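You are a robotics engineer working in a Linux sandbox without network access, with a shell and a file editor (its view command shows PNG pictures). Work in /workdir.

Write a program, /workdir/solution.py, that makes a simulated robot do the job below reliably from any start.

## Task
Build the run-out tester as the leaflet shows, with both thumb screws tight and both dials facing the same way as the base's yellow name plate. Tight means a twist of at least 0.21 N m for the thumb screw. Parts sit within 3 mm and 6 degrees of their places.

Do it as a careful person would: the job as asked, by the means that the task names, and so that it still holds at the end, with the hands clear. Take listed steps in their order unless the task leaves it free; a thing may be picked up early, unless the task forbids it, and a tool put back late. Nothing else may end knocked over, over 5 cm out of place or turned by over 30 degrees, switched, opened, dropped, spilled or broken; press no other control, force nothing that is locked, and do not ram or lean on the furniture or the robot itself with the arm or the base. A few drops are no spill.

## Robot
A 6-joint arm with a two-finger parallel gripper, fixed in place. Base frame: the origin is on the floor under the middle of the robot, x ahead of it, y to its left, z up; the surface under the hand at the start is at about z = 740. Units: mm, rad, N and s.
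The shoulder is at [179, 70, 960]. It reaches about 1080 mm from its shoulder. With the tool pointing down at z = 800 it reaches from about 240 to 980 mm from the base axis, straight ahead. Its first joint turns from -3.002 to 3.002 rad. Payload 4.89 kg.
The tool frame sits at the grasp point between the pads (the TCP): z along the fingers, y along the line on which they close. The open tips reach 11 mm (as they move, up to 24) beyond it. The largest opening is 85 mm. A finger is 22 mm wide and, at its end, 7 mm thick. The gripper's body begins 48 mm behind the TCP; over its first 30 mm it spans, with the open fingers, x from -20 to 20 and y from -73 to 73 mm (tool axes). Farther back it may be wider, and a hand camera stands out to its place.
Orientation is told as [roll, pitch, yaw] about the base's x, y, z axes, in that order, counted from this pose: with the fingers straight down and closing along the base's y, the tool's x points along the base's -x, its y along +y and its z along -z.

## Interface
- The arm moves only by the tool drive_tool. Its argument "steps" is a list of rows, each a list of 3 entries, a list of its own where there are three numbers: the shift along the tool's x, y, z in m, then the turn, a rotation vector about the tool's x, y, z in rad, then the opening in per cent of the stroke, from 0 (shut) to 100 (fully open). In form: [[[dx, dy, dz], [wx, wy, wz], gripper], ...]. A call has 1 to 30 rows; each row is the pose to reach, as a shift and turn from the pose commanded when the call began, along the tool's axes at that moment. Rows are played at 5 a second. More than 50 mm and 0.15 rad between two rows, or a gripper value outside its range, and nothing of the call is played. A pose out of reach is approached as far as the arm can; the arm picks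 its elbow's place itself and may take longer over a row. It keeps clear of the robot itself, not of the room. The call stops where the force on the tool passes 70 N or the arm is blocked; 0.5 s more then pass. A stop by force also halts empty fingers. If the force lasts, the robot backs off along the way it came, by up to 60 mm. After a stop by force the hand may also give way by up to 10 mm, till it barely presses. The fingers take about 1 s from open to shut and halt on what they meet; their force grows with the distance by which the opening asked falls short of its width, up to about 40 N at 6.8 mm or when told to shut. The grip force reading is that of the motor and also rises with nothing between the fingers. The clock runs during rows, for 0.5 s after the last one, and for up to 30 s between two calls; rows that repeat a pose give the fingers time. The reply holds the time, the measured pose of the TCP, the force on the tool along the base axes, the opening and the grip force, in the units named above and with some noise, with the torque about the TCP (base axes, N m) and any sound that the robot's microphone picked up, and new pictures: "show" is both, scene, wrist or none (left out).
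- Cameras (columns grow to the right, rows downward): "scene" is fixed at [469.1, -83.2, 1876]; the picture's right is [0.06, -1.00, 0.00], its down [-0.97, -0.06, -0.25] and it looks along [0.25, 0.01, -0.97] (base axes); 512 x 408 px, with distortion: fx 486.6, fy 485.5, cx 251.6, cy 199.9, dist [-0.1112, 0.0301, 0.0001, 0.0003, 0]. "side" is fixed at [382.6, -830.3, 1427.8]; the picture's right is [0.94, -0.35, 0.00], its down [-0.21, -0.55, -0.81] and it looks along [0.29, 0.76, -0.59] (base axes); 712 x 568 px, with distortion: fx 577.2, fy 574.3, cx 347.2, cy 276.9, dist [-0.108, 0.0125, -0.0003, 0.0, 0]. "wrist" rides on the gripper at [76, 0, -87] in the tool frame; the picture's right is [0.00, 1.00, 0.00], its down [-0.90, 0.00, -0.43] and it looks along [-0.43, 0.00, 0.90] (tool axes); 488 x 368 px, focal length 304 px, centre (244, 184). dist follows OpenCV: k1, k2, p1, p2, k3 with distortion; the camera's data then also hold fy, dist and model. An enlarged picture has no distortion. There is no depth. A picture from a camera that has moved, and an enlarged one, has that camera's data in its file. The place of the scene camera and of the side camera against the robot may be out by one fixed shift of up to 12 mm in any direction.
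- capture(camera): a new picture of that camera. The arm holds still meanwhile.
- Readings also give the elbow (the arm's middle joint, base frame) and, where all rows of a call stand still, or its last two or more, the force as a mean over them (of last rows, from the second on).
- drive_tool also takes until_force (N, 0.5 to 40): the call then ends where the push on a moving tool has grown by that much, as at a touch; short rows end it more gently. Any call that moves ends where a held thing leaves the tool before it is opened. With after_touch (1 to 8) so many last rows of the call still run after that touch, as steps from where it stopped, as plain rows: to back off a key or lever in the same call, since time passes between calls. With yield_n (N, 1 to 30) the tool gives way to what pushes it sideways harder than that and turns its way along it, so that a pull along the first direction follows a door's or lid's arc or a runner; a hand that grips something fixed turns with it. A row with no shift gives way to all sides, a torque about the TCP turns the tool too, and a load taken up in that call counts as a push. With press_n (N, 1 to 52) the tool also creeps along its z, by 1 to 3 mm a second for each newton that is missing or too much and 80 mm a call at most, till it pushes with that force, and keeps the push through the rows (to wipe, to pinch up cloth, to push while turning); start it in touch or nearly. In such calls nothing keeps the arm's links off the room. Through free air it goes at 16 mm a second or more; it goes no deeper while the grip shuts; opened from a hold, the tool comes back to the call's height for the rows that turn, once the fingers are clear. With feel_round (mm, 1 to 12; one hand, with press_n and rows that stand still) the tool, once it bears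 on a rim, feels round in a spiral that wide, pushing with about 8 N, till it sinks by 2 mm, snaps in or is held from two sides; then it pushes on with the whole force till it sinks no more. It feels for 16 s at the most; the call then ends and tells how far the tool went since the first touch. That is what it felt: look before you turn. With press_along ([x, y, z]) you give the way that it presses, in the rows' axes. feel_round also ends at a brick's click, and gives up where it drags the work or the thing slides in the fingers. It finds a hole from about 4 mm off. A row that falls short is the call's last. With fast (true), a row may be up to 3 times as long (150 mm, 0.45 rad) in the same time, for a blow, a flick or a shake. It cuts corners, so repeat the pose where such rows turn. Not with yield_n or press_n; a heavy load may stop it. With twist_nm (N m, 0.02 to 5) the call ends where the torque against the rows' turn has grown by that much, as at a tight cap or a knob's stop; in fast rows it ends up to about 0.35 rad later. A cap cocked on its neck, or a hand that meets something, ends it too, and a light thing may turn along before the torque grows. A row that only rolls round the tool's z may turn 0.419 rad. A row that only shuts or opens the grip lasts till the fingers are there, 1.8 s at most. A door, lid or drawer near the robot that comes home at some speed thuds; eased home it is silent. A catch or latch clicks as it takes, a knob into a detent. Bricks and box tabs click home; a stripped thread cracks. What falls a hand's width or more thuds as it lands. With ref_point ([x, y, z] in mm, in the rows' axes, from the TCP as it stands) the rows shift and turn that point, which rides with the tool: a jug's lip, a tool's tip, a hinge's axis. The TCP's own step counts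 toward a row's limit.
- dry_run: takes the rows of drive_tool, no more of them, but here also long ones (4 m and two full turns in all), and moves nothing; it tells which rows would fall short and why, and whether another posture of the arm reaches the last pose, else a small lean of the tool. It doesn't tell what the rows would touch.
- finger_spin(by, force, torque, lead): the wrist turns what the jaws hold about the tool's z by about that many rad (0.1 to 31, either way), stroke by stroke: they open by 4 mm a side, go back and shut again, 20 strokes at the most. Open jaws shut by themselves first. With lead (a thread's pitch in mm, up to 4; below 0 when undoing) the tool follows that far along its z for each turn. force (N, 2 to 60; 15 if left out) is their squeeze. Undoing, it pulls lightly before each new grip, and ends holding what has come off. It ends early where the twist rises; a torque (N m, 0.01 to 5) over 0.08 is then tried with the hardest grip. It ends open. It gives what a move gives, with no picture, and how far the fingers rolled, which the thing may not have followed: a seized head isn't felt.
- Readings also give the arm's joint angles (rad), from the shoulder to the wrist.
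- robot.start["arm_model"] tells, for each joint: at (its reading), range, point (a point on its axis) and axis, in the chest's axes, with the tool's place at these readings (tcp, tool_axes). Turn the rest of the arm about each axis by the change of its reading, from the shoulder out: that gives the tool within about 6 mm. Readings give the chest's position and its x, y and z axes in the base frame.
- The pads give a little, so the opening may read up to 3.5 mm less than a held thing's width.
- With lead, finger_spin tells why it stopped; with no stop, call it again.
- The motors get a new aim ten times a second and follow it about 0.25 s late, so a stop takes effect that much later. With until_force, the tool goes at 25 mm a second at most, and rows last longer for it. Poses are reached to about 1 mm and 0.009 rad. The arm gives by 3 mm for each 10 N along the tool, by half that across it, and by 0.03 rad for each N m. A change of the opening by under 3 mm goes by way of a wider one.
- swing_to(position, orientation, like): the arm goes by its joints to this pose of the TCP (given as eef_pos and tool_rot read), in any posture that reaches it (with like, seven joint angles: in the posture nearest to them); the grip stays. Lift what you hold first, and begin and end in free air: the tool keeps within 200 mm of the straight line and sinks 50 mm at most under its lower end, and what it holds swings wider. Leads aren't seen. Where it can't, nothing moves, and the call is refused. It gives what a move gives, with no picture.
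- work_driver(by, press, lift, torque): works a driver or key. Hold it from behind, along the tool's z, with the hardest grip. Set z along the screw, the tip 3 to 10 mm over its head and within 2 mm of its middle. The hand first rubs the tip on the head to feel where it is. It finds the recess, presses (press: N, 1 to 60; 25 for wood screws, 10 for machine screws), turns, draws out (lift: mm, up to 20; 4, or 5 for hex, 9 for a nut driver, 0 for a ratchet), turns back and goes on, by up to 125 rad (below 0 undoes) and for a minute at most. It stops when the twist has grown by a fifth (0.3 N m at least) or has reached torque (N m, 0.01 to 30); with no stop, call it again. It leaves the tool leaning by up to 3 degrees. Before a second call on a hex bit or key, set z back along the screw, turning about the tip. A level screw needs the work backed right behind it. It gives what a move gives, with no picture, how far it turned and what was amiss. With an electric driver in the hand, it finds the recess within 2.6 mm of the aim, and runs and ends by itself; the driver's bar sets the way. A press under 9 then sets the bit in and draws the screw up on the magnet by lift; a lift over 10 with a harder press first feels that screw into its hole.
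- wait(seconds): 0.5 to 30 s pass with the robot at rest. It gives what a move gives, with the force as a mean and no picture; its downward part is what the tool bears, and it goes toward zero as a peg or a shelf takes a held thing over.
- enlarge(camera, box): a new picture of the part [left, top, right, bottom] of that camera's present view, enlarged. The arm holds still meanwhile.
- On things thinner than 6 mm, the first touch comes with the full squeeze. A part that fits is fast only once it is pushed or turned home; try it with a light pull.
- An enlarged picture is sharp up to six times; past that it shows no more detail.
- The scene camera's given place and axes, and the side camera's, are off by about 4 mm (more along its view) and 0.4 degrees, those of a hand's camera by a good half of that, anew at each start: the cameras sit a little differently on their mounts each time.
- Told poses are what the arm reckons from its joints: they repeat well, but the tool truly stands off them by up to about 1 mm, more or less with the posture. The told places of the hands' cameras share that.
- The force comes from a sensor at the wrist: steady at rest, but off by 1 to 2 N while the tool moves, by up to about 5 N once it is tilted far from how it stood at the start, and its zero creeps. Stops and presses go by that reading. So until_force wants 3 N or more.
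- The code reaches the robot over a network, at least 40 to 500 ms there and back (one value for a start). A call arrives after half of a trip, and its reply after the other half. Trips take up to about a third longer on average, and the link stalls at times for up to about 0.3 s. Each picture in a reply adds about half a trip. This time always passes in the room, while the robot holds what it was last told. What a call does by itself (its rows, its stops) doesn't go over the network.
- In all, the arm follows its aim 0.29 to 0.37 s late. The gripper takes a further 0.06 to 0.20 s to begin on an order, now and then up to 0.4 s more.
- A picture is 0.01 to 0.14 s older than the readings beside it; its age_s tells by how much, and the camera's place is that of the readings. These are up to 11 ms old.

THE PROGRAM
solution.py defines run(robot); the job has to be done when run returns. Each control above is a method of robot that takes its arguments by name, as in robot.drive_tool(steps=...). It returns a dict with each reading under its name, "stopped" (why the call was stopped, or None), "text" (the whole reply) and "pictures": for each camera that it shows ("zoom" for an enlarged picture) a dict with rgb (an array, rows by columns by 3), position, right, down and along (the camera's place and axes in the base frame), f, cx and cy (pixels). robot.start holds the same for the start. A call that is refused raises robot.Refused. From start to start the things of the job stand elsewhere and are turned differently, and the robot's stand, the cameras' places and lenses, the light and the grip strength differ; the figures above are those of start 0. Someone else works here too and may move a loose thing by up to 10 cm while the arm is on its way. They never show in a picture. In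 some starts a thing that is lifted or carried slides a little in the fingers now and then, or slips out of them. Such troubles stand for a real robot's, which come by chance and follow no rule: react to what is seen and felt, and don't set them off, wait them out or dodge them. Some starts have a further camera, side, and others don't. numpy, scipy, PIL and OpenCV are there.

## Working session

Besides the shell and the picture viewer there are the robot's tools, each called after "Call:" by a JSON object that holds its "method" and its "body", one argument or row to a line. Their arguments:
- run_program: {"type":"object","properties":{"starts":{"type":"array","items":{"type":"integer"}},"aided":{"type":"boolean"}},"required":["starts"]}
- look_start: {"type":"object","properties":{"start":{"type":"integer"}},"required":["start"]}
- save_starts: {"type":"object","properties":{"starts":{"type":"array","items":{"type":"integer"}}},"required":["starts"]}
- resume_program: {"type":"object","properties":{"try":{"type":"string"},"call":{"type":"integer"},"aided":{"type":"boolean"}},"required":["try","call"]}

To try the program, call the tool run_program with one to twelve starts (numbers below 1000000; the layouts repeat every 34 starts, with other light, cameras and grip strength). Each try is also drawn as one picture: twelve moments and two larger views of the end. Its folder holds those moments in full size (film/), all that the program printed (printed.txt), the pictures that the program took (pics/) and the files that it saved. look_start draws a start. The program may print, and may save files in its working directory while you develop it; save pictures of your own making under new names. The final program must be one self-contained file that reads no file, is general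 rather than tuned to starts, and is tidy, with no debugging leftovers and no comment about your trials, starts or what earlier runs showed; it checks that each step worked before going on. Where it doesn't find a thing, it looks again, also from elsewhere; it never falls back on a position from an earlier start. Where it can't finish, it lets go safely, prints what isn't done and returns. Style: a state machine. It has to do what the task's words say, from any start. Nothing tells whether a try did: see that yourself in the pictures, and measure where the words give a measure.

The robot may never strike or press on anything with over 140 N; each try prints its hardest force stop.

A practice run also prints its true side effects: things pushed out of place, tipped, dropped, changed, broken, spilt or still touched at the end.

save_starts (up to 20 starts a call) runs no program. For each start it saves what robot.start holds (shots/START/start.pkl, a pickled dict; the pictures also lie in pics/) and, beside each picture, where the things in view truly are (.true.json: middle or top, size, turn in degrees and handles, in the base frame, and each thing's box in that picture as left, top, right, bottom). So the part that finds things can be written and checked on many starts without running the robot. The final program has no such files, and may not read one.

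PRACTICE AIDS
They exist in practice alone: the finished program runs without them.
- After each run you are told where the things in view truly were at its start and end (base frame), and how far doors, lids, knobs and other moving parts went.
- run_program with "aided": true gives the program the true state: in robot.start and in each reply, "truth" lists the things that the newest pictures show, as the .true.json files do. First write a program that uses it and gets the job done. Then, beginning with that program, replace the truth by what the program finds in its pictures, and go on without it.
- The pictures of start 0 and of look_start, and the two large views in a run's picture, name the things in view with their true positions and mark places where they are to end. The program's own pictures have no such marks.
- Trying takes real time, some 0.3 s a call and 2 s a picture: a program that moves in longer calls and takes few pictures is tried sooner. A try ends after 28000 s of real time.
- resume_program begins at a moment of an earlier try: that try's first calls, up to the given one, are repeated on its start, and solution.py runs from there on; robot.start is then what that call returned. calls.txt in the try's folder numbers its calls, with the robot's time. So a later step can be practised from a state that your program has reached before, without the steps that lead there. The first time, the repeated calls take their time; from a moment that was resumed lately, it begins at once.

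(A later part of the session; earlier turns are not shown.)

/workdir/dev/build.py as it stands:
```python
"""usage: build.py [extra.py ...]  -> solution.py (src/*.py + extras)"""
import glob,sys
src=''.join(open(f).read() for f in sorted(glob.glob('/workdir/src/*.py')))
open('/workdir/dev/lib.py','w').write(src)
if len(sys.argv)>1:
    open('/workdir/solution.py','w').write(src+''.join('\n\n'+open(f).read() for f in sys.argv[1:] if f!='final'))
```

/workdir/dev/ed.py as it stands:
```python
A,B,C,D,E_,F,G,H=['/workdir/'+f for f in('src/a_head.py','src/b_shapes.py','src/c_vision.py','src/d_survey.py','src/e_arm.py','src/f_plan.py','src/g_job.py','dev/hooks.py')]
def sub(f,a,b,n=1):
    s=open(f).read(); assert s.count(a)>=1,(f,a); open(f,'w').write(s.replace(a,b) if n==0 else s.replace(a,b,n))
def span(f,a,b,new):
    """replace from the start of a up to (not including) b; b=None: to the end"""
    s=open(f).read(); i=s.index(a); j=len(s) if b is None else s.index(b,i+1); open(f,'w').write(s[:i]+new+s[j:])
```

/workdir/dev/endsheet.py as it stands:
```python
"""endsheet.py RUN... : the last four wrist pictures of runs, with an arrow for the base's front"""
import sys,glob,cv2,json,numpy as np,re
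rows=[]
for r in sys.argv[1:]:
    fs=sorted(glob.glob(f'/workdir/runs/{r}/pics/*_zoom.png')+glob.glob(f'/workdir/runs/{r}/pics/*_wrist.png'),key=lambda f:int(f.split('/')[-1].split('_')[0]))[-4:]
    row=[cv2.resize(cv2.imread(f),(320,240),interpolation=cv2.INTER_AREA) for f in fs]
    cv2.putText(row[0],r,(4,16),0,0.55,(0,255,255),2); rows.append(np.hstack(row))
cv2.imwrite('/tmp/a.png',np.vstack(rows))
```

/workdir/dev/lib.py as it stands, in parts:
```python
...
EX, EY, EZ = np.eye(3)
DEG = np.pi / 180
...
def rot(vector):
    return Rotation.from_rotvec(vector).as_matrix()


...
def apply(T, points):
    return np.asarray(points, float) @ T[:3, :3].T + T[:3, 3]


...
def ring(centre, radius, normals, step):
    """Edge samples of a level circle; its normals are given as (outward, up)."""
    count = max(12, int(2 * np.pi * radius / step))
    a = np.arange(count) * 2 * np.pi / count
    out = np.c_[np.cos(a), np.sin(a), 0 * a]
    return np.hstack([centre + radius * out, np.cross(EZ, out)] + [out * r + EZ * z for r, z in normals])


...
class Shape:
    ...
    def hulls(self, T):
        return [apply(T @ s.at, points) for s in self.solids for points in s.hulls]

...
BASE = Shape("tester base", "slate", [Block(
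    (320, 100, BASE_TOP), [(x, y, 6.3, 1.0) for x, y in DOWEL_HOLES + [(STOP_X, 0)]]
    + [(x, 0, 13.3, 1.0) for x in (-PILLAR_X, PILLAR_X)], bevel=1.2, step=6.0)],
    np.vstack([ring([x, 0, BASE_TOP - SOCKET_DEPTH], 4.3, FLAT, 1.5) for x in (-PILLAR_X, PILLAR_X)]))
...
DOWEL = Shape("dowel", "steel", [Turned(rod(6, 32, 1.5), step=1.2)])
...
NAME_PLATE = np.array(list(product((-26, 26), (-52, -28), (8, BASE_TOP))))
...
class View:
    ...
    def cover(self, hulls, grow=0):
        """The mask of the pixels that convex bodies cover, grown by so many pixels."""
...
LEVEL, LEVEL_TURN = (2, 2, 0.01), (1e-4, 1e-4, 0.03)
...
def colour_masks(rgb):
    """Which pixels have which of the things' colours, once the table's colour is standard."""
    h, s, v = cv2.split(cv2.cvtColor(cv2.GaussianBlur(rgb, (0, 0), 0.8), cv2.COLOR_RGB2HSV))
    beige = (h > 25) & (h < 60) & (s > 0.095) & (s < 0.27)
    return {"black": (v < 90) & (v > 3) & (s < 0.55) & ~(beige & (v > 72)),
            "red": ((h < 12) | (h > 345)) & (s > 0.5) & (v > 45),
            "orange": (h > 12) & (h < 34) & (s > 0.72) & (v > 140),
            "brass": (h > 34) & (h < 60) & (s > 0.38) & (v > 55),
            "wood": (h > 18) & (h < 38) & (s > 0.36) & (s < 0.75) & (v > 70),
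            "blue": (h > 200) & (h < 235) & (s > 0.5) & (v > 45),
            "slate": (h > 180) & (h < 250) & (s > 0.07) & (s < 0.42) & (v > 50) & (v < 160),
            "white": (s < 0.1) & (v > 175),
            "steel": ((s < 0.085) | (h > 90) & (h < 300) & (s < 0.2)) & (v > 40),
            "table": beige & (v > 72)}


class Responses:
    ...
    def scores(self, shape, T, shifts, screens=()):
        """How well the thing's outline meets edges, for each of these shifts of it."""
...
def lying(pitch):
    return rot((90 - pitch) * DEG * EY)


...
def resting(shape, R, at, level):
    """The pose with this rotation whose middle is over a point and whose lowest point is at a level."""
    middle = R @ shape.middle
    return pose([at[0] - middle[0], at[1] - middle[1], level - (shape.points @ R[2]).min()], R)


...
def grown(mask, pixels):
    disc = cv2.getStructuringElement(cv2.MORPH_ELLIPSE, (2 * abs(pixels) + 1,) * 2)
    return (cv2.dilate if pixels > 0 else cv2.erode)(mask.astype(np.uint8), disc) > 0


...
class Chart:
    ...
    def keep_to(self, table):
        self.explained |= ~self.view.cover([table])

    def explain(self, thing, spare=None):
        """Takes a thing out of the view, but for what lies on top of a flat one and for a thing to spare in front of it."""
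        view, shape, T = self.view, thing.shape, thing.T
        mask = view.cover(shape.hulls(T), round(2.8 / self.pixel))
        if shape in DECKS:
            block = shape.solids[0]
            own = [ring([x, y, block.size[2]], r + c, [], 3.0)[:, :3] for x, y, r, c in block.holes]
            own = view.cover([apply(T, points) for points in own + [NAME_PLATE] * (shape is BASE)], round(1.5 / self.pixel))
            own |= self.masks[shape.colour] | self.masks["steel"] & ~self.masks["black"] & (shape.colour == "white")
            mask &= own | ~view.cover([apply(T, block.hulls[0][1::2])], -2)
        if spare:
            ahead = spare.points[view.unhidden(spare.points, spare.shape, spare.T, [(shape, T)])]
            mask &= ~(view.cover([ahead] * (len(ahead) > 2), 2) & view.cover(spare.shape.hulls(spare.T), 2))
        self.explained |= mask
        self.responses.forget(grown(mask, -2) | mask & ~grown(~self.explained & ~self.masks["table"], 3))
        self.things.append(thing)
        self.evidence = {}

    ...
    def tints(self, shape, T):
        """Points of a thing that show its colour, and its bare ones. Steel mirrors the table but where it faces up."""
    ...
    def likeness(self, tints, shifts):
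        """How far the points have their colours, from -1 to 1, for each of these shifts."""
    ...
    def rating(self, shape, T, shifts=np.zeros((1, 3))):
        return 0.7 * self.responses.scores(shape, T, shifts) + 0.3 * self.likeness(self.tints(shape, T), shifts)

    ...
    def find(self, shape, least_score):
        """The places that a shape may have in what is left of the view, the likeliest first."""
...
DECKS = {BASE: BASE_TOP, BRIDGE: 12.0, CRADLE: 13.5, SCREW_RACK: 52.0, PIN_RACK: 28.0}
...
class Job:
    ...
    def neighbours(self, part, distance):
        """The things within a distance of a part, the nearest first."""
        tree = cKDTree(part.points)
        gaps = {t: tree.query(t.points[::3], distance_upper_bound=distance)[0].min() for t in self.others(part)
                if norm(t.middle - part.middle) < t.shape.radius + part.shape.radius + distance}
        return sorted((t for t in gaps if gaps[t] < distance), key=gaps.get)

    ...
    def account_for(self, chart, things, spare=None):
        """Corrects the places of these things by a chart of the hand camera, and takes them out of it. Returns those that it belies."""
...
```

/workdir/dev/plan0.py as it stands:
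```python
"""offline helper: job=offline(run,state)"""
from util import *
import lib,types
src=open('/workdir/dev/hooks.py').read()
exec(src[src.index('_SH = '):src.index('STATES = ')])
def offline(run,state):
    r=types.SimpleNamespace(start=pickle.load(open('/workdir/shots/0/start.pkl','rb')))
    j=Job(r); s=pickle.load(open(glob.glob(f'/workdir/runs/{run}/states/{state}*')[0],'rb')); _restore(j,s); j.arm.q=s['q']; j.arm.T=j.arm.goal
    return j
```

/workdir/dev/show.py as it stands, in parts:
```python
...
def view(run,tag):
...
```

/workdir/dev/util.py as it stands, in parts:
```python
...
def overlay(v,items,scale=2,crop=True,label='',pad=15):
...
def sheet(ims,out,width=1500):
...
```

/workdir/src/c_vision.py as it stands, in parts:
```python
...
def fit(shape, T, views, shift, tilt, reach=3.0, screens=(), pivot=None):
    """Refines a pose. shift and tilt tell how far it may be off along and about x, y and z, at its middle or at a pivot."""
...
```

```bash
cd /workdir
awk '/^== (aim|insert)/{f=1} /^== (choose)/{f=0} f' runs/023_start45/log.txt | sed -n 1,110p | grep -v "photo" | sed 's/; the commanded pose is now the measured one//' | cut -c1-210
```

```text
== aim 0:dowel dowel  call 55 real 426
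   #56 drive 6 {'until_force': 8} t171 [734.6, -12.7, 825.7] F [0.5, -0.2, 0.3] w 0.00  
!! setback it slipped out
== peek 0:dowel None  call 56 real 428
   #57 drive 12  t175 [754.3, -37.5, 874.3] F [-1.2, 1.1, 0.7] w 84.70  
   #59 drive 13  t180 [741.5, 35.5, 867.1] F [0.6, -0.1, -0.6] w 84.70  
   fit check dowel score 0.25 n 153 moved [-1.25 -0.26 -0.3 ] rot [-0.02  0.07  0.  ] at [733.06 -12.88 768.7 ]
== survey 0:dowel None  call 60 real 437
   #61 drive 23  t186 [200.6, -380.2, 1090.6] F [-0.2, -0.1, -0.9] w 84.70  
   map p017
   stock bridge 0.81 [863 -82 746]; rack 0.72 [ 826 -403  766]; dial 0.65 [ 833 -562  749]; dial 0.62 [ 714 -306  749]; cradle 0.78 [799 -86 749]; block 0.75 [896 178 757]; screw 0.69 [ 745 -606  750]; screw 0.
== search 0:dowel None  call 85 real 586
   #86 drive 23  t232 [791.4, -124.1, 1040.4] F [-0.1, -0.1, -1.2] w 84.70  
   #87 drive 15  t236 [857.0, 342.6, 933.7] F [0.2, -1.8, -2.1] w 84.70  
   fit nb leaflet score 0.00 n 0 moved [0. 0. 0.] rot [0. 0. 0.] at [ 997.66 -109.06  870.03]
   fit nb pin rack score 0.68 n 463 moved [ 0.81  1.83 -0.  ] rot [ 0.   -0.   -0.02] at [798.6  210.03 754.  ]
   fit nb dowel score 0.49 n 64 moved [ 0.74  0.32 -0.  ] rot [-0.  0.  0.] at [832.9  344.98 756.28]
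   fit nb bridge score 0.69 n 15 moved [-0.78  1.25 -0.  ] rot [-0.   -0.    0.06] at [861.74 -81.23 746.  ]
   fit nb vee block score 0.73 n 337 moved [-1.7  1.6 -0. ] rot [ 0.   -0.   -0.08] at [894.3 179.8 757. ]
   fit nb vee block score 0.69 n 39 moved [-1.7  1.2  0. ] rot [0. 0. 0.] at [679.44 152.04 757.  ]
   fit nb end stop score 0.00 n 0 moved [0. 0. 0.] rot [0. 0. 0.] at [652.28 322.05 769.  ]
   fit nb dowel score 0.28 n 37 moved [-0.19 -1.1   0.  ] rot [ 0.  0. -0.] at [743.74 318.63 756.  ]
   stock dowel 0.46 [875 320 756] 
   #89 drive 8  t240 [733.7, 349.6, 932.4] F [0.8, -0.2, -2.2] w 84.70  
   fit nb leaflet score 0.00 n 0 moved [0. 0. 0.] rot [0. 0. 0.] at [ 997.66 -109.06  870.03]
   fit nb pin rack score 0.75 n 348 moved [-0.49 -1.18 -0.  ] rot [ 0.    0.   -0.08] at [798.11 208.85 754.  ]
   fit nb dowel score 0.34 n 136 moved [-1.16 -0.16 -0.  ] rot [ 0.  0. -0.] at [831.74 344.83 756.28]
   fit nb bridge score 0.00 n 0 moved [0. 0. 0.] rot [0. 0. 0.] at [862.52 -82.49 746.  ]
   fit nb vee block score 0.74 n 92 moved [ 0.11 -1.13  0.  ] rot [-0.   -0.    0.01] at [894.42 178.67 757.  ]
   fit nb vee block score 0.74 n 337 moved [-2.33  0.26 -0.  ] rot [ 0.  -0.   0.1] at [678.81 151.11 757.  ]
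   fit nb orange pin score 0.00 n 0 moved [0. 0. 0.] rot [0. 0. 0.] at [629.23 -12.23 768.  ]
   fit nb end stop score 0.72 n 154 moved [-2.8   0.06  0.  ] rot [ 0. -0. -0.] at [649.48 322.1  769.  ]
   fit nb dowel score 0.00 n 0 moved [0. 0. 0.] rot [0. 0. 0.] at [716.37 -16.76 783.  ]
   fit nb dowel score 0.50 n 136 moved [-0.57 -1.18 -0.  ] rot [-0.  0. -0.] at [874.62 318.86 756.  ]
   stock dowel 0.48 [742 322 756] 
   #91 drive 13  t246 [728.5, 12.2, 959.0] F [0.0, 0.2, -1.4] w 84.70  
   fit nb leaflet score 0.81 n 84 moved [ 1.43 -0.73  0.  ] rot [ 0.   -0.   -0.09] at [ 999.09 -109.8   870.03]
   fit nb pin rack score 0.38 n 38 moved [ 1.67 -0.38 -0.  ] rot [ 0.   -0.    0.08] at [799.78 208.47 754.  ]
   fit nb bridge score 0.75 n 541 moved [ 0.21 -0.43  0.  ] rot [ 0.   -0.   -0.03] at [862.73 -82.92 746.  ]
   fit nb screw rack score 0.00 n 0 moved [0. 0. 0.] rot [0. 0. 0.] at [ 825.72 -403.49  766.  ]
   fit nb dial score 0.00 n 0 moved [0. 0. 0.] rot [0. 0. 0.] at [ 713.53 -306.4   749.  ]
   fit nb cradle score 0.57 n 325 moved [ 0.09 -0.55  0.  ] rot [-0.    0.   -0.17] at [798.7  -86.71 749.  ]
   fit nb vee block score 0.00 n 0 moved [0. 0. 0.] rot [0. 0. 0.] at [894.42 178.67 757.  ]
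   fit nb vee block score 0.37 n 7 moved [-0.47 -0.27 -0.  ] rot [-0.  0.  0.] at [678.34 150.83 757.  ]
   fit nb collar score 0.00 n 0 moved [0. 0. 0.] rot [0. 0. 0.] at [ 725.23 -356.19  746.5 ]
   fit nb orange pin score 0.63 n 143 moved [-0.77 -0.26  0.  ] rot [0. 0. 0.] at [628.45 -12.49 768.  ]
   fit nb end stop score 0.00 n 0 moved [0. 0. 0.] rot [0. 0. 0.] at [649.48 322.1  769.  ]
   fit nb bush score 0.00 n 0 moved [0. 0. 0.] rot [0. 0. 0.] at [ 554.96 -240.19  750.  ]
   fit nb test bar score 0.71 n 288 moved [ 1.76 -1.    0.  ] rot [ 0.   -0.    0.42] at [ 551.94 -112.47  746.  ]
   fit nb pillar score 0.00 n 0 moved [0. 0. 0.] rot [0. 0. 0.] at [ 506.53 -290.36  776.5 ]
   fit nb dowel score 0.00 n 0 moved [0. 0. 0.] rot [0. 0. 0.] at [741.88 321.85 756.  ]
   stock  MISSING dowel
   #93 drive 18  t252 [783.1, 34.3, 890.2] F [0.5, 0.1, -0.9] w 84.70  
   #95 drive 11  t257 [775.7, -56.9, 896.9] F [-0.3, 1.2, 0.3] w 84.70  
   propped dowel 0.30 [718.96 -16.5  762.93] z [ 0.45  0.02 -0.89] 21 s
   stock dowel 0.38 [714 -17 783] 
== aim 0:dowel dowel  call 150 real 885
   #151 drive 6 {'until_force': 8} t440 [734.2, -12.8, 825.3] F [-0.1, -0.1, -0.2] w 11.60  
   fit measure_in_hand dowel score 0.70 n 136 moved [ 0.23 -0.11 -0.07] rot [-0.13 -0.06 -0.  ] at [ 0.25 -0.11 26.53]
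   fit aim tester base score 0.42 n 71 moved [0.14 0.28 0.  ] rot [-0.    0.    0.01] at [712.69 -78.12 753.5 ]
== insert 0:dowel dowel  call 152 real 889
   #153 drive 4 {'until_force': 8} t442 [736.7, -12.8, 820.3] F [0.4, 0.0, 0.8] w 11.60 stopped in row 4: TOUCH 
   #154 drive 17 {'until_force': 8} t444 [736.9, -13.0, 820.0] F [0.8, -0.3, 1.2] w 11.60 stopped in row 5: TOUCH 
   #155 drive 7 {'press_n': 15, 'feel_round': 4} t454 [741.2, -8.5, 809.8] F [0.2, -0.3, 0.8] w 11.60 stopped in row 7: it sank and bears again, or is held from two sides ['the tool went since the first touch: 
   #156 drive 1  t455 [741.2, -8.5, 809.8] F [-0.8, -0.4, 0.2] w 11.60  
   #157 drive 12 {'until_force': 8} t457 [741.6, -8.4, 809.8] F [0.5, 0.0, 0.7] w 11.60 stopped in row 4: TOUCH 
   #158 drive 7 {'press_n': 15, 'feel_round': 4} t474 [741.6, -8.3, 809.7] F [0.1, 1.0, 4.8] w 11.60  ['the tool went since the first touch: [0.0, 0.2, 0.0]']
   #159 drive 1  t476 [741.2, -8.6, 809.7] F [0.6, 0.3, 3.1] w 11.60  
   #160 drive 12 {'until_force': 8} t477 [741.7, -8.7, 809.8] F [-0.1, -0.6, 1.0] w 11.60 stopped in row 4: TOUCH 
   #161 drive 7 {'press_n': 15} t480 [741.8, -8.6, 809.6] F [-0.4, -0.1, 13.8] w 11.60  
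   #162 drive 3  t481 [741.7, -8.5, 809.7] F [1.4, -0.7, 5.6] w 11.60  
   #163 drive 8  t484 [741.7, -8.5, 836.9] F [-0.7, -0.3, -0.9] w 11.60  
!! setback it does not go in
== aim 0:dowel dowel  call 163 real 945
   #164 drive 4 {'until_force': 8} t486 [733.5, -12.1, 825.8] F [-0.3, -0.3, -0.6] w 11.60  
   fit measure_in_hand dowel score 0.57 n 136 moved [ 0.62 -0.04  0.28] rot [0.06 2.12 0.  ] at [ 0.86 -0.15 26.81]
   fit aim tester base score 0.50 n 71 moved [0.08 0.03 0.  ] rot [-0.    0.    0.01] at [712.77 -78.09 753.5 ]
== insert 0:dowel dowel  call 165 real 948
   #166 drive 4 {'until_force': 8} t488 [734.4, -12.4, 814.3] F [-0.7, -0.5, -0.1] w 11.60  
   #167 drive 14 {'until_force': 8} t490 [734.6, -12.5, 808.7] F [-0.7, 0.5, 0.7] w 11.60 stopped in row 7: TOUCH 
   #168 drive 7 {'press_n': 15, 'feel_round': 4} t497 [730.4, -11.4, 802.0] F [-1.0, -0.1, 2.2] w 11.60 stopped in row 7: it sank and bears again, or is held from two sides ['the tool went since the first touch
   #169 drive 1  t498 [730.4, -11.4, 802.2] F [-0.7, 0.0, 0.3] w 11.60  
   #170 drive 8 {'until_force': 8} t500 [730.1, -11.3, 800.9] F [-0.4, -0.4, -0.5] w 11.60 stopped in row 5: TOUCH 
   #171 drive 7 {'press_n': 15} t502 [730.2, -11.5, 799.6] F [-3.6, 0.0, 14.3] w 11.60  
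   #172 drive 3  t504 [730.3, -11.5, 799.5] F [-1.2, -0.6, 4.7] w 11.60  
   #173 drive 7 {'press_n': 15, 'feel_round': 4} t511 [730.4, -12.1, 799.1] F [1.1, 0.9, 0.7] w 11.60 stopped in row 7: it sank and bears again, or is held from two sides ['the tool went since the first touch: 
   #174 drive 1  t513 [730.4, -12.1, 799.3] F [0.5, 0.9, 0.3] w 11.60  
   #175 drive 6 {'until_force': 8} t514 [730.4, -11.9, 799.3] F [0.5, -0.2, -0.8] w 11.60 stopped in row 4: TOUCH 
   #176 drive 7 {'press_n': 15} t517 [730.4, -11.9, 798.6] F [-2.4, 3.6, 13.8] w 11.60  
   #177 drive 3  t518 [730.4, -11.8, 798.6] F [0.8, 1.2, 5.8] w 11.60  
   #178 drive 1  t520 [730.5, -11.7, 798.6] F [0.0, -0.6, -1.0] w 21.70  
   #179 drive 10  t523 [730.2, -12.4, 850.9] F [-0.9, 0.0, -1.0] w 21.70  
== check 0:dowel dowel  call 179 real 994
   fit check dowel score 0.69 n 118 moved [0.01 0.1  0.8 ] rot [-0.06  0.02  0.  ] at [734.27 -12.46 769.8 ]
== aim 1:dowel dowel  call 190 real 1041
   #191 drive 6 {'until_force': 8} t565 [694.9, -11.6, 825.2] F [-0.1, -0.3, 0.1] w 12.00  
   fit measure_in_hand dowel score 0.73 n 135 moved [ 0.18 -0.14 -0.16] rot [ 0.14 -0.06 -0.  ] at [-0.22 -0.14 26.83]
   fit aim tester base score 0.73 n 101 moved [-0.21  0.21 -0.  ] rot [ 0.   -0.   -0.02] at [712.91 -78.24 753.5 ]
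== insert 1:dowel dowel  call 192 real 1045
```

```bash
cd /workdir; grep -nE "photo|map|^==|stock|propped|find|likeliest" runs/023_start45/log.txt | sed -n 25,105p | cut -c1-170; cat dev/show.py
```

```text
69:== carry 0:dowel dowel  call 53 real 415
71:   photo p014 #55 f 304
74:== aim 0:dowel dowel  call 55 real 426
77:== peek 0:dowel None  call 56 real 428
79:   photo p015 #58 f 1512
81:   photo p016 #60 f 1227
83:== survey 0:dowel None  call 60 real 437
85:   map p017
86:   stock bridge 0.81 [863 -82 746]; rack 0.72 [ 826 -403  766]; dial 0.65 [ 833 -562  749]; dial 0.62 [ 714 -306  749]; cradle 0.78 [799 -86 749]; block 0.75 [896 178 
87:== search 0:dowel None  call 85 real 586
90:   photo p018 #88 f 304
99:   stock dowel 0.46 [875 320 756] 
101:   photo p019 #90 f 304
112:   stock dowel 0.48 [742 322 756] 
114:   photo p020 #92 f 304
130:   stock  MISSING dowel
132:   photo p021 #94 f 574
134:   photo p022 #96 f 510
135:   propped dowel 0.30 [718.96 -16.5  762.93] z [ 0.45  0.02 -0.89] 21 s
136:   stock dowel 0.38 [714 -17 783] 
137:== choose 0:dowel None  call 96 real 652
138:== look 0:dowel dowel  call 96 real 652
140:   photo p023 #98 f 1046
144:   find dowel 0.40 [713.99 -16.97 783.  ] z [0. 0. 1.] next [('0.38', '-0.0'), ('0.33', '1.0')]
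147:   photo p024 #100 f 1027
148:   likeliest 0.12 [714.1 -17.1 783. ] z [-0. -0.  1.]
150:== survey 0:dowel None  call 100 real 672
153:   map p025
154:   stock bridge 0.81 [863 -82 746]; rack 0.73 [ 826 -403  766]; dial 0.65 [ 833 -562  749]; dial 0.62 [ 714 -306  749]; block 0.75 [896 178 757]; screw 0.68 [ 745 -60
155:== search 0:dowel None  call 126 real 744
157:   photo p026 #128 f 304
167:   stock  MISSING dowel
169:   photo p027 #130 f 533
171:   photo p028 #132 f 511
172:   propped dowel 0.43 [742.34 323.38 756.57] z [ 0.07  0.1  -0.99] 15 s
173:   stock  MISSING dowel
175:   photo p029 #134 f 304
184:   stock dowel 0.50 [875 320 756] MISSING dowel
185:   stock  MISSING dowel
187:   photo p030 #136 f 304
203:   stock  MISSING dowel
205:   photo p031 #138 f 530
207:   photo p032 #140 f 530
208:   propped dowel 0.30 [710.1  -16.36 763.49] z [0.25 0.04 0.97] 21 s
209:   stock  MISSING dowel
210:== choose 0:dowel None  call 140 real 830
211:== look 0:dowel dowel  call 140 real 830
213:   photo p033 #142 f 1031
218:   find dowel 0.75 [741.37 321.86 756.  ] z [-0. -0.  1.] next []
220:== plan 0:dowel dowel  call 142 real 843
222:== pick 0:dowel dowel  call 142 real 856
224:   photo p034 #144 f 1473
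230:== carry 0:dowel dowel  call 148 real 874
232:   photo p035 #150 f 304
235:== aim 0:dowel dowel  call 150 real 885
237:   photo p036 #152 f 873
240:== insert 0:dowel dowel  call 152 real 889
253:== aim 0:dowel dowel  call 163 real 945
255:   photo p037 #165 f 868
258:== insert 0:dowel dowel  call 165 real 948
273:== check 0:dowel dowel  call 179 real 994
274:   photo p038 #180 f 1244
276:== choose 0:dowel dowel  call 180 real 995
277:== look 1:dowel dowel  call 180 real 995
279:   photo p039 #182 f 1053
284:   find dowel 0.77 [874.59 319.75 756.  ] z [-0. -0.  1.] next []
286:== plan 1:dowel dowel  call 182 real 1000
288:== pick 1:dowel dowel  call 182 real 1013
290:   photo p040 #184 f 1473
296:== carry 1:dowel dowel  call 188 real 1030
298:   photo p041 #190 f 304
301:== aim 1:dowel dowel  call 190 real 1041
303:   photo p042 #192 f 873
306:== insert 1:dowel dowel  call 192 real 1045
319:== aim 1:dowel dowel  call 203 real 1092
321:   photo p043 #205 f 873
324:== insert 1:dowel dowel  call 205 real 1102
334:== check 1:dowel dowel  call 214 real 1124
335:   photo p044 #215 f 1124
337:== choose 1:dowel dowel  call 215 real 1125
338:== look 2:dowel dowel  call 215 real 1125
"""show.py run tag... : saved views with the last fit drawn on them"""
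from util import *
SH={s.name:s for s in [*STOCK,LEAFLET]}
def view(run,tag):
    d=pickle.load(open(f'/workdir/runs/{run}/views/{tag}.pkl','rb')); rgb=cv2.imread(f'/workdir/runs/{run}/views/{tag}.png')[...,::-1].copy()
    v=View(rgb,d['T'],d['f'],d['centre'])
    if d.get('scene'):
        v.rgb=rgb.astype(np.float32)
        if d['error'] is not None: v.T=d['error']@v.T
    else: v.screens=[(hand_shape(round(d['width']+1.5*(d['opening']<d['width']-3))),d['tool'])]
    v.d=d; v.things=[Thing(SH[n],T,b) for n,T,b,_ in d.get('things',[])]; v.part=next((t for t,x in zip(v.things,d.get('things',[])) if x[3]),None)
    return v
def drawn(run,tag,plain=False):
    v=view(run,tag); im=np.clip(v.rgb,0,255).astype(np.uint8); best={}
    im=(255*(im/255.)**0.75).astype(np.uint8)
    for name,T,score,views,who in pickle.load(open(f'/workdir/runs/{run}/fits.pkl','rb')):
        for t,VT in views:
            if t==tag and (name not in best or score>best[name][0] or who not in('check','leaning')): best[name]=(score,T,VT)
    for name,(score,T,VT) in ({} if plain else best).items():
        w=View(v.rgb,VT,v.f,v.centre,[(s,inv(v.T@inv(VT))@P) for s,P in v.screens] if gap(VT,v.T)[0]>50 else v.screens)
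        p=Probe(w,SH[name],T,1)
        for (a,b),k in zip(p.uv,p.support(T)): cv2.circle(im,(int(a*8-4),int(b*8-4)),8,(0,255,0) if k>.4 else (255,0,255),-1,cv2.LINE_AA,3)
    cv2.putText(im,run[4:]+' '+tag+' '+' '.join('%.2f'%b[0] for b in best.values()),(3,14),0,.5,(255,255,0),1)
    return im
def world(run,tag,step=1):
    v=view(run,tag); im=(255*(np.clip(v.rgb,0,255)/255.)**0.7).astype(np.uint8)
    for t in v.things:
        T=v.d['tool']@v.d['in_hand'] if t is v.part and v.d['in_hand'] is not None else t.T
        p,_=v.outline(t.shape,T)
        for a,b in v.project(p[::step])[0]: cv2.circle(im,(int(a*8-4),int(b*8-4)),6,(255,0,0) if t is v.part else (0,255,0),-1,cv2.LINE_AA,3)
    cv2.putText(im,run[4:]+' '+tag,(3,14),0,.5,(255,255,0),1)
    return im
if __name__=='__main__':
    ims=[]
    for a in sys.argv[1:]:
        if '_start' in a: run=a
        elif a.endswith('w'): ims.append(world(run,'p%03d'%int(a[:-1]),2))
        else: ims.append(drawn(run,'p%03d'%int(a.strip('p')),a.endswith('p')))
    sheet(ims,'/tmp/a.png',1480)
```

```bash
cd /workdir/dev; python3 show.py 023_start45 15p 16p 21p 22p 23p 24p 36p 37p 42p && echo ok
```

```text
ok
```

View /tmp/a.png

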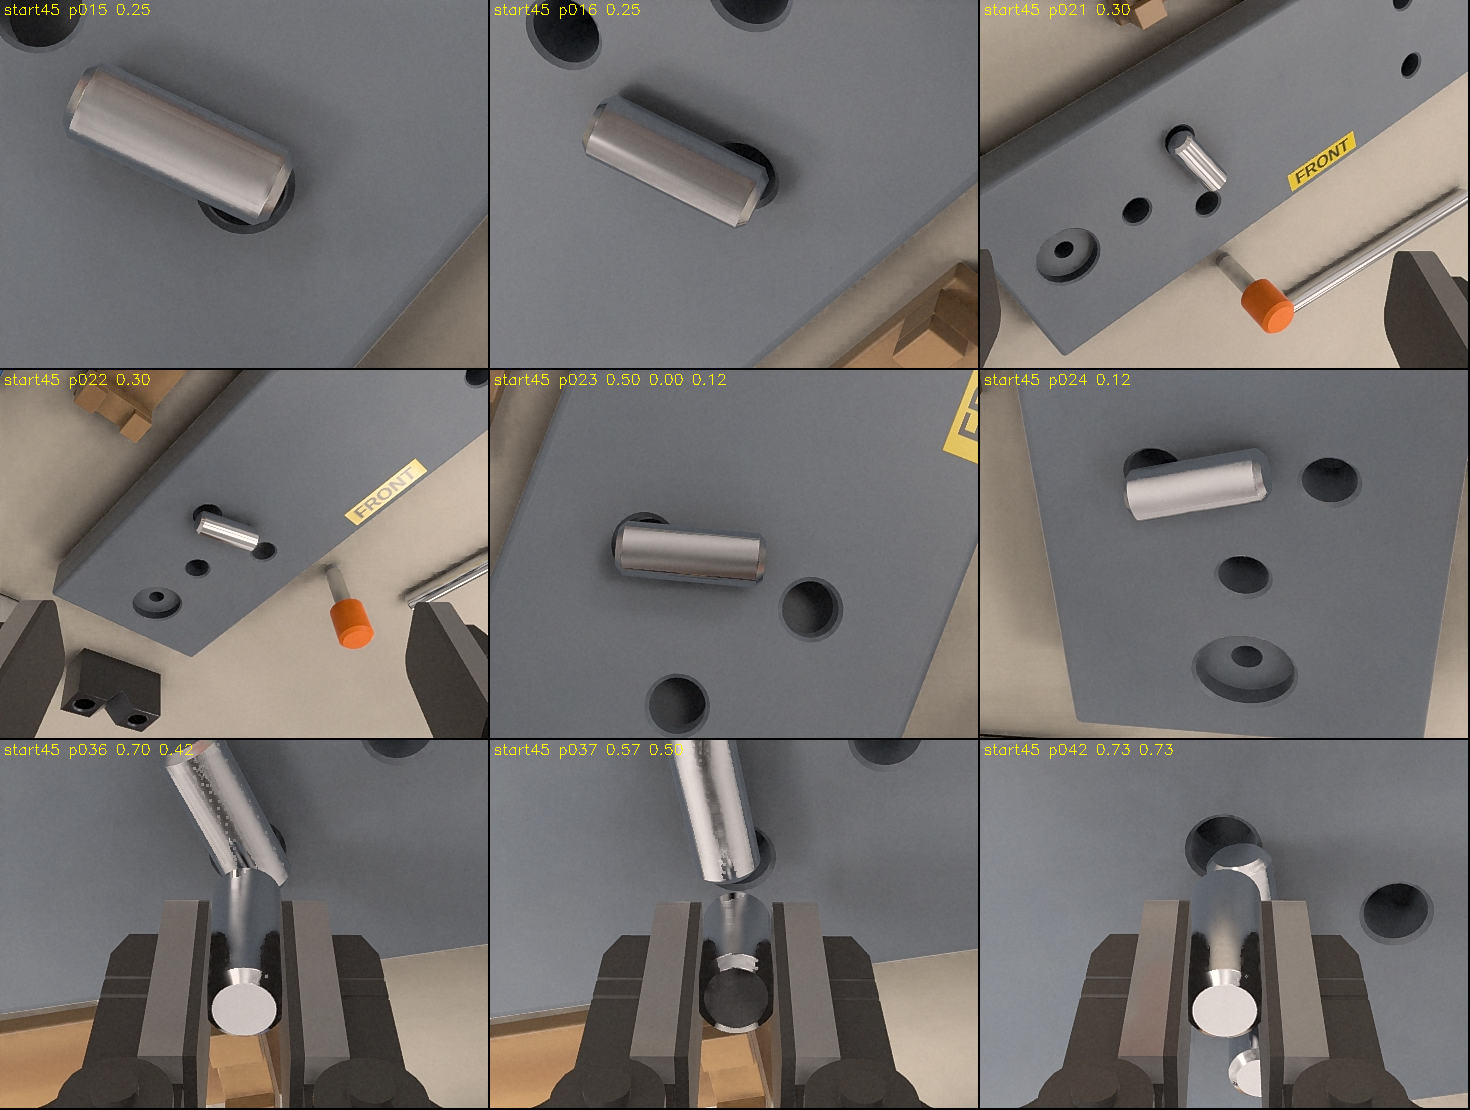

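```bash
cd /workdir/dev; cat > t40.py <<'E'
from plan0 import *
from show import view
run='023_start45'; j=offline(run,'0096_look'); j.misses=[]; j.phantoms=[]; p=j.part
todo=['p023','p024']; j.arm.photo=lambda *a:view(run,todo.pop(0))
chart=j.chart(); near=j.neighbours(p,110); j.account_for(chart,near,p); chart.keep_to(j.table)
print([t.shape.name for t in near])
for f in chart.find(DOWEL,0.1): print('%.2f'%f.score,apply(f.T,DOWEL.middle),f.T[:3,2])
sl=j.chart()
for t in near: sl.explain(t,p)
best=None
for a in range(0,180,6):
    T=resting(DOWEL,rot(a*DEG*EZ)@lying(0),(719,-16),767)
    f=fit(DOWEL,T,[chart.view,sl.view],(4,4,0.01),(1e-4,1e-4,0.2),3.0)
    if best is None or f.score>best.score: best=f
print('best',best.score,apply(best.T,DOWEL.middle),best.T[:3,2],'rating',chart.rating(DOWEL,best.T),chart.responses.scores(DOWEL,best.T,np.zeros((1,3))),chart.likeness(chart.tints(DOWEL,best.T),np.zeros((1,3))),
 'single',fit(DOWEL,best.T,[chart.view],LEVEL,LEVEL_TURN,1.5).score)
ims=[]
for c in (chart,sl):
    im=np.clip(c.view.rgb,0,255).astype(np.uint8); m=im.copy(); m[c.explained]//=3; m[c.masks['steel']&~c.explained]=(0,255,0); m[c.masks['table']&~c.explained]=(255,255,0)
    ims+=[overlay(c.view,[(DOWEL,best.T)],1),m,np.dstack([(c.responses.edges*255).astype(np.uint8)]*3)]
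sheet(ims,'/tmp/a.png',1480)
E
python3 t40.py; cat ../src/c_vision.py
```

```text
['tester base', 'cradle', 'orange pin']
0.40 [713.99 -16.97 783.  ] [0. 0. 1.]
0.38 [717.79 -26.1  773.  ] [-0.25  0.97 -0.  ]
0.33 [713.87 -18.54 756.  ] [0. 0. 1.]
0.30 [710.16 -18.6  746.  ] [0.96 0.28 0.  ]
best 0.6370549172857821 [723.75 -14.21 773.  ] [ 0.97  0.25 -0.  ] rating [0.23] [0.2] [0.3] single 0.6365106719712254


# ---------------------------------------------------------------- fitting models to pictures

SIGHT_STEPS = np.r_[0.8, 1.6, 2.5, 3.5, np.arange(5, 30, 2.0), np.arange(30, 125, 4.0)]


def sample(image, uv):
    """Values of an image at picture coordinates, whose whole numbers are the pixels' corners."""
    flat = uv.reshape(-1, 2).astype(np.float32) - 0.5
    grid = np.pad(flat, ((0, -len(flat) % 512 + 512), (0, 0))).reshape(-1, 512, 2)
    values = cv2.remap(image, grid, None, cv2.INTER_LINEAR, borderMode=cv2.BORDER_REPLICATE)
    return values.reshape(-1, *image.shape[2:])[:len(flat)].reshape(*uv.shape[:-1], *image.shape[2:])


class View:
    """A pinhole picture, its camera's pose, and the things (shape, pose) that may hide others in it."""

    def __init__(self, rgb, T, f, centre, screens=()):
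        self.rgb, self.T, self.f, self.centre = rgb, T, f, np.asarray(centre, float)
        self.size = np.array(rgb.shape[1::-1])
        self.screens = list(screens)

    @property
    def eye(self):
        return self.T[:3, 3]

    def project(self, points):
        c = (points - self.eye) @ self.T[:3, :3]
        depth = np.maximum(c[..., 2], 1e-3)
        return c[..., :2] / depth[..., None] * self.f + self.centre, depth

    def on_level(self, uv, z):
        """The points of height z that are seen at these picture coordinates."""
        xy = (np.asarray(uv, float) - self.centre) / self.f
        rays = np.concatenate([xy, np.ones_like(xy[..., :1])], -1) @ self.T[:3, :3].T
        return self.eye + rays * (z - self.eye[2]) / rays[..., 2:]

    def cover(self, hulls, grow=0):
        """The mask of the pixels that convex bodies cover, grown by so many pixels."""
        mask = np.zeros(self.size[::-1], np.uint8)
        for points in hulls:
            uv, depth = self.project(points)
            if (depth > 10).sum() > 2:
                corners = cv2.convexHull(np.clip(uv[depth > 10], -2e4, 2e4).astype(np.int32))
                cv2.fillConvexPoly(mask, corners, 1)
                if grow:
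                    cv2.polylines(mask, [corners], True, int(grow > 0), 2 * abs(grow))
        return mask > 0

    def frames(self, uv, margin=2):
        return np.all((uv > margin) & (uv < self.size - margin), -1)

    @cached_property
    def slopes(self):
        """Gradients of the three colours along u and v, in units of the picture's grain or of a soft shadow."""
        image = cv2.GaussianBlur(self.rgb.astype(np.float32), (0, 0), 0.8)
        level = np.sqrt(cv2.blur(image.mean(2), (3, 3)) + 30)[..., None]
        du, dv = (cv2.Scharr(image, -1, *d) / (32 * level) for d in ((1, 0), (0, 1)))
        size = np.sqrt((du[::3, ::3] ** 2).sum(2))
        grain = np.clip(np.median(size[size > 0]) if size.any() else 0, 0.06, 0.1)
        return du / np.float32(grain), dv / np.float32(grain)

    def unhidden(self, points, shape, T, screens=()):
        """Which points of a thing the camera can see."""
        seen, sights = self.frames(self.project(points)[0]), unit(self.eye - points)
        rays = points[seen, None] + sights[seen, None] * SIGHT_STEPS[:, None]
        seen[seen] = ~shape.inside(apply(inv(T), rays)).any(1)
        for other, where in [*self.screens, *screens]:
            offsets = apply(where, other.middle) - points
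            along = (offsets * sights).sum(1)
            behind = seen & (norm(offsets - along[:, None] * sights) < other.radius) & (along > -other.radius)
            if behind.any():
                steps = along[behind, None] + np.linspace(-1, 1, 60) * other.radius
                steps = np.clip(steps, 0.8, norm(self.eye - points[behind])[:, None])
                rays = points[behind, None] + sights[behind, None] * steps[..., None]
                seen[behind] = ~other.inside(apply(inv(where), rays)).any(1)
        return seen

    def outline(self, shape, T, screens=()):
        """The visible edge samples of a thing: points and their normals in the picture."""
        points, tangents = shape.edges(apply(inv(T), self.eye))
        points, tangents = apply(T, points), tangents @ T[:3, :3].T
        uv, depth = self.project(points)
        along = (self.project(points + 0.1 * tangents)[0] - uv) * depth[:, None] / (0.1 * self.f)
        keep = self.unhidden(points, shape, T, screens) & (norm(along) > 0.2)
        return points[keep], unit(along[keep])[:, ::-1] * [1, -1]


class Probe:
    """The edges that a picture holds across the outline of a thing."""

    def __init__(self, view, shape, T, reach, screens=()):
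        self.view = view
        points, self.normals = view.outline(shape, T, screens)
        self.local = apply(inv(T), points)
        self.uv, depth = view.project(points)
        self.pixel = depth / view.f
        half = int(np.clip(reach / np.median(self.pixel) if len(points) else 0, 4, 60))
        steps = np.arange(-half, half + 1.0)
        at = self.uv[:, None] + steps[:, None] * self.normals[:, None]
        du, dv = (sample(s, at) for s in view.slopes)
        nu, nv = self.normals.T[..., None, None]
        across = norm(du * nu + dv * nv)
        strength = (across - 1.5 * norm(dv * nu - du * nv))[:, 1:-1] * view.frames(at[:, 1:-1])
        a, b, c = across[:, :-2], across[:, 1:-1], across[:, 2:]
        peaks = np.where((b >= a) & (b > c), np.clip(strength - 2, 0, None), 0)
        best = np.argsort(-peaks, 1)[:, :8]
        offsets = steps[1:-1] + 0.5 * (a - c) / np.minimum(a - 2 * b + c, -1e-6)
        self.offsets = np.take_along_axis(offsets, best, 1)
        peaks = np.take_along_axis(peaks, best, 1)
        self.weights = peaks / (peaks + 3)

    def match(self, T, blur):
        """For each sample: its point, the way across its edge, how far off the edge is, and the trust in that."""
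        view, points = self.view, apply(T, self.local)
        uv, depth = view.project(points)
        misses = (self.offsets - ((uv - self.uv) * self.normals).sum(1)[:, None]) * self.pixel[:, None]
        width = np.maximum(blur, 0.7 * self.pixel)
        w = self.weights * np.exp(-0.5 * (misses / width[:, None]) ** 2)
        total = w.sum(1)
        across = np.c_[self.normals, -((uv - view.centre) * self.normals).sum(1) / view.f] @ view.T[:3, :3].T
        return points, across, (w * misses).sum(1) / (total + 1e-9), total / (total + 0.15) / width ** 2

    def support(self, T):
        """For each sample, how well the picture bears it out, from 0 to 1."""
        uv = self.view.project(apply(T, self.local))[0]
        misses = self.offsets - ((uv - self.uv) * self.normals).sum(1)[:, None]
        width = np.maximum(0.3 / self.pixel, 0.9)[:, None]
        return (np.sqrt(self.weights) * np.exp(-0.5 * (misses / width) ** 2)).max(1, initial=0)


@dataclass
class Fit:
    T: np.ndarray
    score: float
    samples: int


def fit(shape, T, views, shift, tilt, reach=3.0, screens=(), pivot=None):
    """Refines a pose. shift and tilt tell how far it may be off along and about x, y and z, at its middle or at a pivot."""
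    prior = np.diag(np.r_[np.broadcast_to(tilt, 3), np.broadcast_to(shift, 3)] ** -2.0) * 6
    pivot = shape.middle if pivot is None else apply(inv(T), pivot)
    start, first = T, apply(T, pivot)
    for blurs in ((reach, reach * 0.7, reach * 0.5, reach * 0.35), (reach * 0.3, reach * 0.2, 0.3), (0.25, 0.2, 0.2)):
        probes = [Probe(v, shape, T, 2.5 * blurs[0], screens) for v in views]
        for blur in np.repeat(blurs, 2):
            middle = apply(T, pivot)
            points, across, misses, trust = map(np.concatenate, zip(*(p.match(T, max(blur, 0.2)) for p in probes)))
            J = np.c_[np.cross(points - middle, across), across]
            drift = np.r_[rotvec(T[:3, :3] @ start[:3, :3].T), middle - first]
            H = J.T @ (J * trust[:, None]) + prior
            if shape.round:
                H[:3, :3] += 1e6 * np.outer(T[:3, 2], T[:3, 2])
            step = np.linalg.solve(H, J.T @ (trust * misses) - prior @ drift)
            T = shifted(turned_about(T, middle, rot(step[:3])), step[3:])
    support = np.concatenate([p.support(T) for p in probes])
    return Fit(T, support.sum() / (len(support) + 5), len(support))


def fit_mount(shape, T, views, reach=5.0):
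    """Fits the error of a camera's given pose together with the place and heading of a thing that it saw.

    The views are corrected in place. Returns the correction, in the camera's own frame, and the thing's fit.
    """
    error, prior = np.eye(4), np.diag(np.r_[[0.006] * 3, [3.0] * 3, 1, 50, 50] ** -2.0)
    for blurs in ((reach, reach * 0.7, reach * 0.5), (reach * 0.4, reach * 0.25, 0.6), (0.5, 0.4, 0.3), (0.3, 0.25, 0.2)):
        probes = [Probe(v, shape, T, 2.5 * blurs[0]) for v in views]
        for blur in np.repeat(blurs, 3):
            H, g = prior.copy(), -prior @ np.r_[rotvec(error[:3, :3]), error[:3, 3], 0, 0, 0]
            for probe in probes:
                points, across, misses, trust = probe.match(T, blur)
                R, trust = probe.view.T[:3, :3], trust / max(len(points), 100) * 10
                J = np.c_[-np.cross(points - probe.view.eye, across) @ R, -across @ R,
                          np.cross(points - T[:3, 3], across)[:, 2], across[:, :2]]
                H += J.T @ (J * trust[:, None])
                g += J.T @ (trust * misses)
            step = np.linalg.solve(H, g)
            change = pose(step[3:6], rot(step[:3]))
            error, T = error @ change, shifted(turned_about(T, T[:3, 3], rot(step[6] * EZ)), [*step[7:], 0])
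            for view in views:
                view.T = view.T @ change
    support = np.concatenate([p.support(T) for p in probes])
    return error, Fit(T, support.sum() / (len(support) + 5), len(support))
```

View /tmp/a.png

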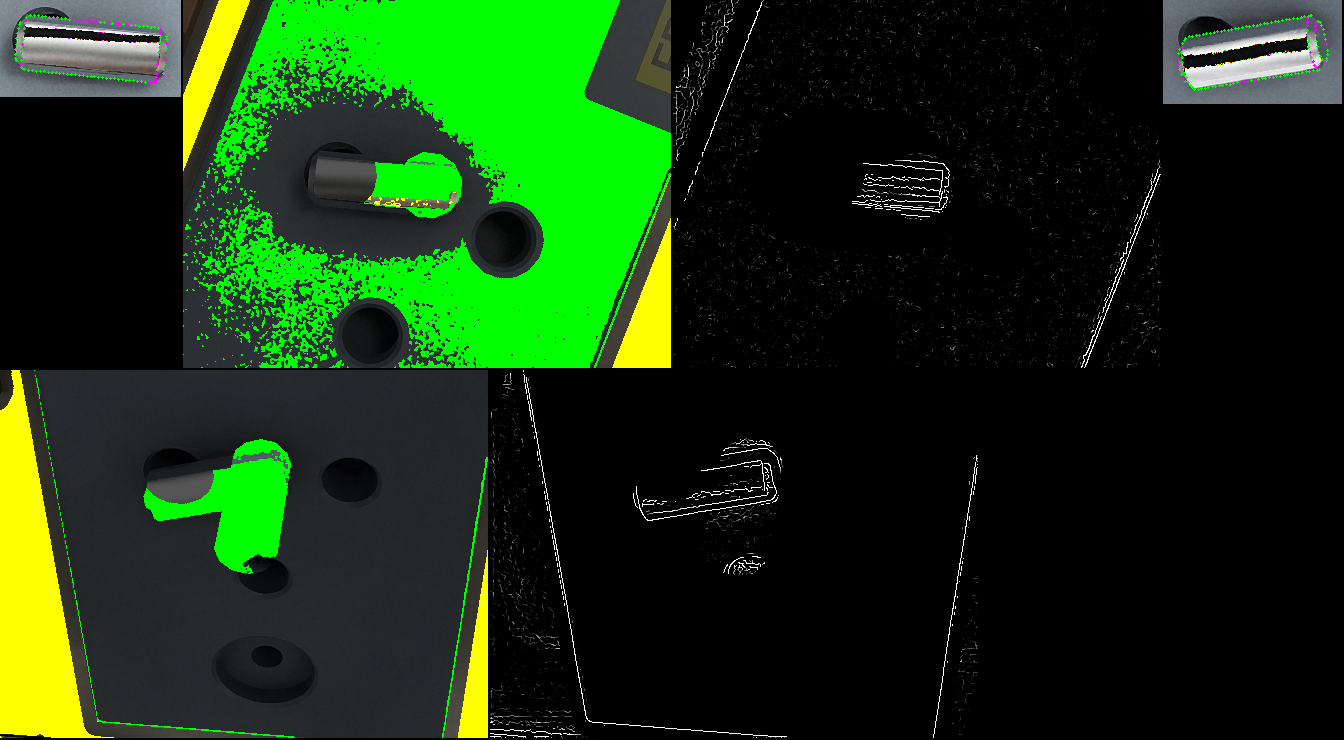

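```bash
cd /workdir/dev; cp -r ../src /tmp/src_run023; cat > e1.py <<'E'
from ed import *
sub(D,'''    beige = (h > 25) & (h < 60) & (s > 0.095) & (s < 0.27)
''','''    beige = (h > 25) & (h < 60) & (s > 0.095) & (s < 0.27)
    bluish = (h > 180) & (h < 250) & (s > 0.07) & (s < 0.42) & (v > 50)
''')
sub(D,'''            "slate": (h > 180) & (h < 250) & (s > 0.07) & (s < 0.42) & (v > 50) & (v < 160),
''','''            "bluish": bluish,
            "slate": bluish & (v < 160),
''')
span(D,'''    def explain(self, thing, spare=None):''','''        if spare:''','''    def lying_on(self, deck):
        """The pixels of a flat thing's top that show other things."""
        view, shape, block = self.view, deck.shape, deck.shape.solids[0]
        top = view.cover([apply(deck.T, block.hulls[0][1::2])], -2)
        marks = [ring([x, y, block.size[2]], r + c, [], 3.0)[:, :3] for x, y, r, c in block.holes]
        own = view.cover([apply(deck.T, points) for points in marks], round(1.5 / self.pixel))
        if shape is BASE and top.any():
            brightness = view.rgb.mean(2)
            own &= brightness < 1.15 * np.median(brightness[top])
            own |= self.masks["bluish"] | view.cover([apply(deck.T, NAME_PLATE)], round(1.5 / self.pixel))
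        if shape.colour == "white":
            own |= self.masks["steel"] & ~self.masks["black"]
        return top & ~own & ~self.masks[shape.colour]

    def explain(self, thing, spare=None):
        """Takes a thing out of the view, but for what lies on top of a flat one and for a thing to spare in front of it."""
        view, shape, T = self.view, thing.shape, thing.T
        mask, rim = view.cover(shape.hulls(T), round(2.8 / self.pixel)), 2
        if shape in DECKS:
            mask, rim = mask & ~self.lying_on(thing), max(2, round(2 / self.pixel))
''')
sub(D,'''grown(mask, -2) | mask & ~grown(~self.explained & ~self.masks["table"], 3))''','''grown(mask, -rim) | mask & ~grown(~self.explained & ~self.masks["table"], rim + 1))''')
E
python3 e1.py; cd ..; python3 dev/build.py; cd dev; python3 t40.py
```

```text
['tester base', 'cradle', 'orange pin']
0.48 [723.18 -12.64 773.  ] [0.96 0.28 0.  ]
0.41 [723.75 -14.59 746.  ] [0.96 0.28 0.  ]
0.41 [713.73 -16.15 783.  ] [0. 0. 1.]
0.33 [714.23 -18.56 756.  ] [0. 0. 1.]
best 0.6370549172857821 [723.75 -14.21 773.  ] [ 0.97  0.25 -0.  ] rating [0.47] [0.47] [0.48] single 0.6365106719712254
```

```bash
cd /workdir/dev; timeout 570 python3 t39.py 023_start45 023_start48 023_start51 023_start54 023_start55 023_start58 022_start31 020_start26 2>&1 | cut -c1-200 | tail -30
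```

```text
197 cases
023_start45 0096_look ['p023', 'p024'] dowel       [723.75 -14.21 773.  ] was [714.1 -17.1 783. ] z [ 0.97  0.25 -0.  ] plan(was survey) 2s
022_start31 0271_look ['p077', 'p078'] test bar    [ 805.35 -187.12  751.46] was None z [-0.4   0.92 -0.06] survey(was choose) 1s
022_start31 0314_look ['p086', 'p087'] test bar    [625.37 -84.99 792.81] was [625.44 -86.25 773.  ] z [-0.3   0.92  0.26] plan(was plan) 8s
```

```bash
cd /workdir; python3 dev/brief.py 022_start31 | grep -A1 "test bar" | sed 's/INS z.* chk/INS.. chk/' | cut -c1-260; cd dev; python3 show.py 022_start31 86 87 88 89 90 && echo ok
```

```text
look 7:test bar test bar #250 r1091 f0.72 l0.58 l0.58 two0.57 !!the bridge is in the way
look 7:test bar bridge aside #254 r1144 f0.69 l0.71 l0.70 two0.66 cost1.74 t0 ASIDE p0.61(-0.3,-0.1) hand0.61(-0.0,-0.1,0.5;3.0) PUT
look 7:test bar test bar #271 r1235 !!the thumb screw beside it is not where it was
look 7:test bar test bar #275 r1247 f0.77 l0.03 l0.86 two0.80 cost5.38 t15 p0.65(0.0,0.4) c0.52 c0.50 !!it slipped out PEE chk0.14 z798.4
survey 7:test bar  #292 r1331 SEA
look 7:test bar test bar #314 r1423 f0.74 l0.66 l0.65 two0.38 cost4.27 t0 p0.69(0.8,0.3) c0.48 c0.48 hand0.47(-0.0,-0.1,-1.3;4.1) a0.38(0.1,0.2) INS.. chk0.50 z796.4
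look 8:pillar pillar #347 r1624 f0.74 l0.55 l0.55 cost0.02 t0 p0.60(-0.1,-0.2) c0.58 c0.58 hand0.69(-0.2,-0.1,-0.3;0.5) a0.51(0.1,0.4) INS.. chk0.68 z798.2
ok
```

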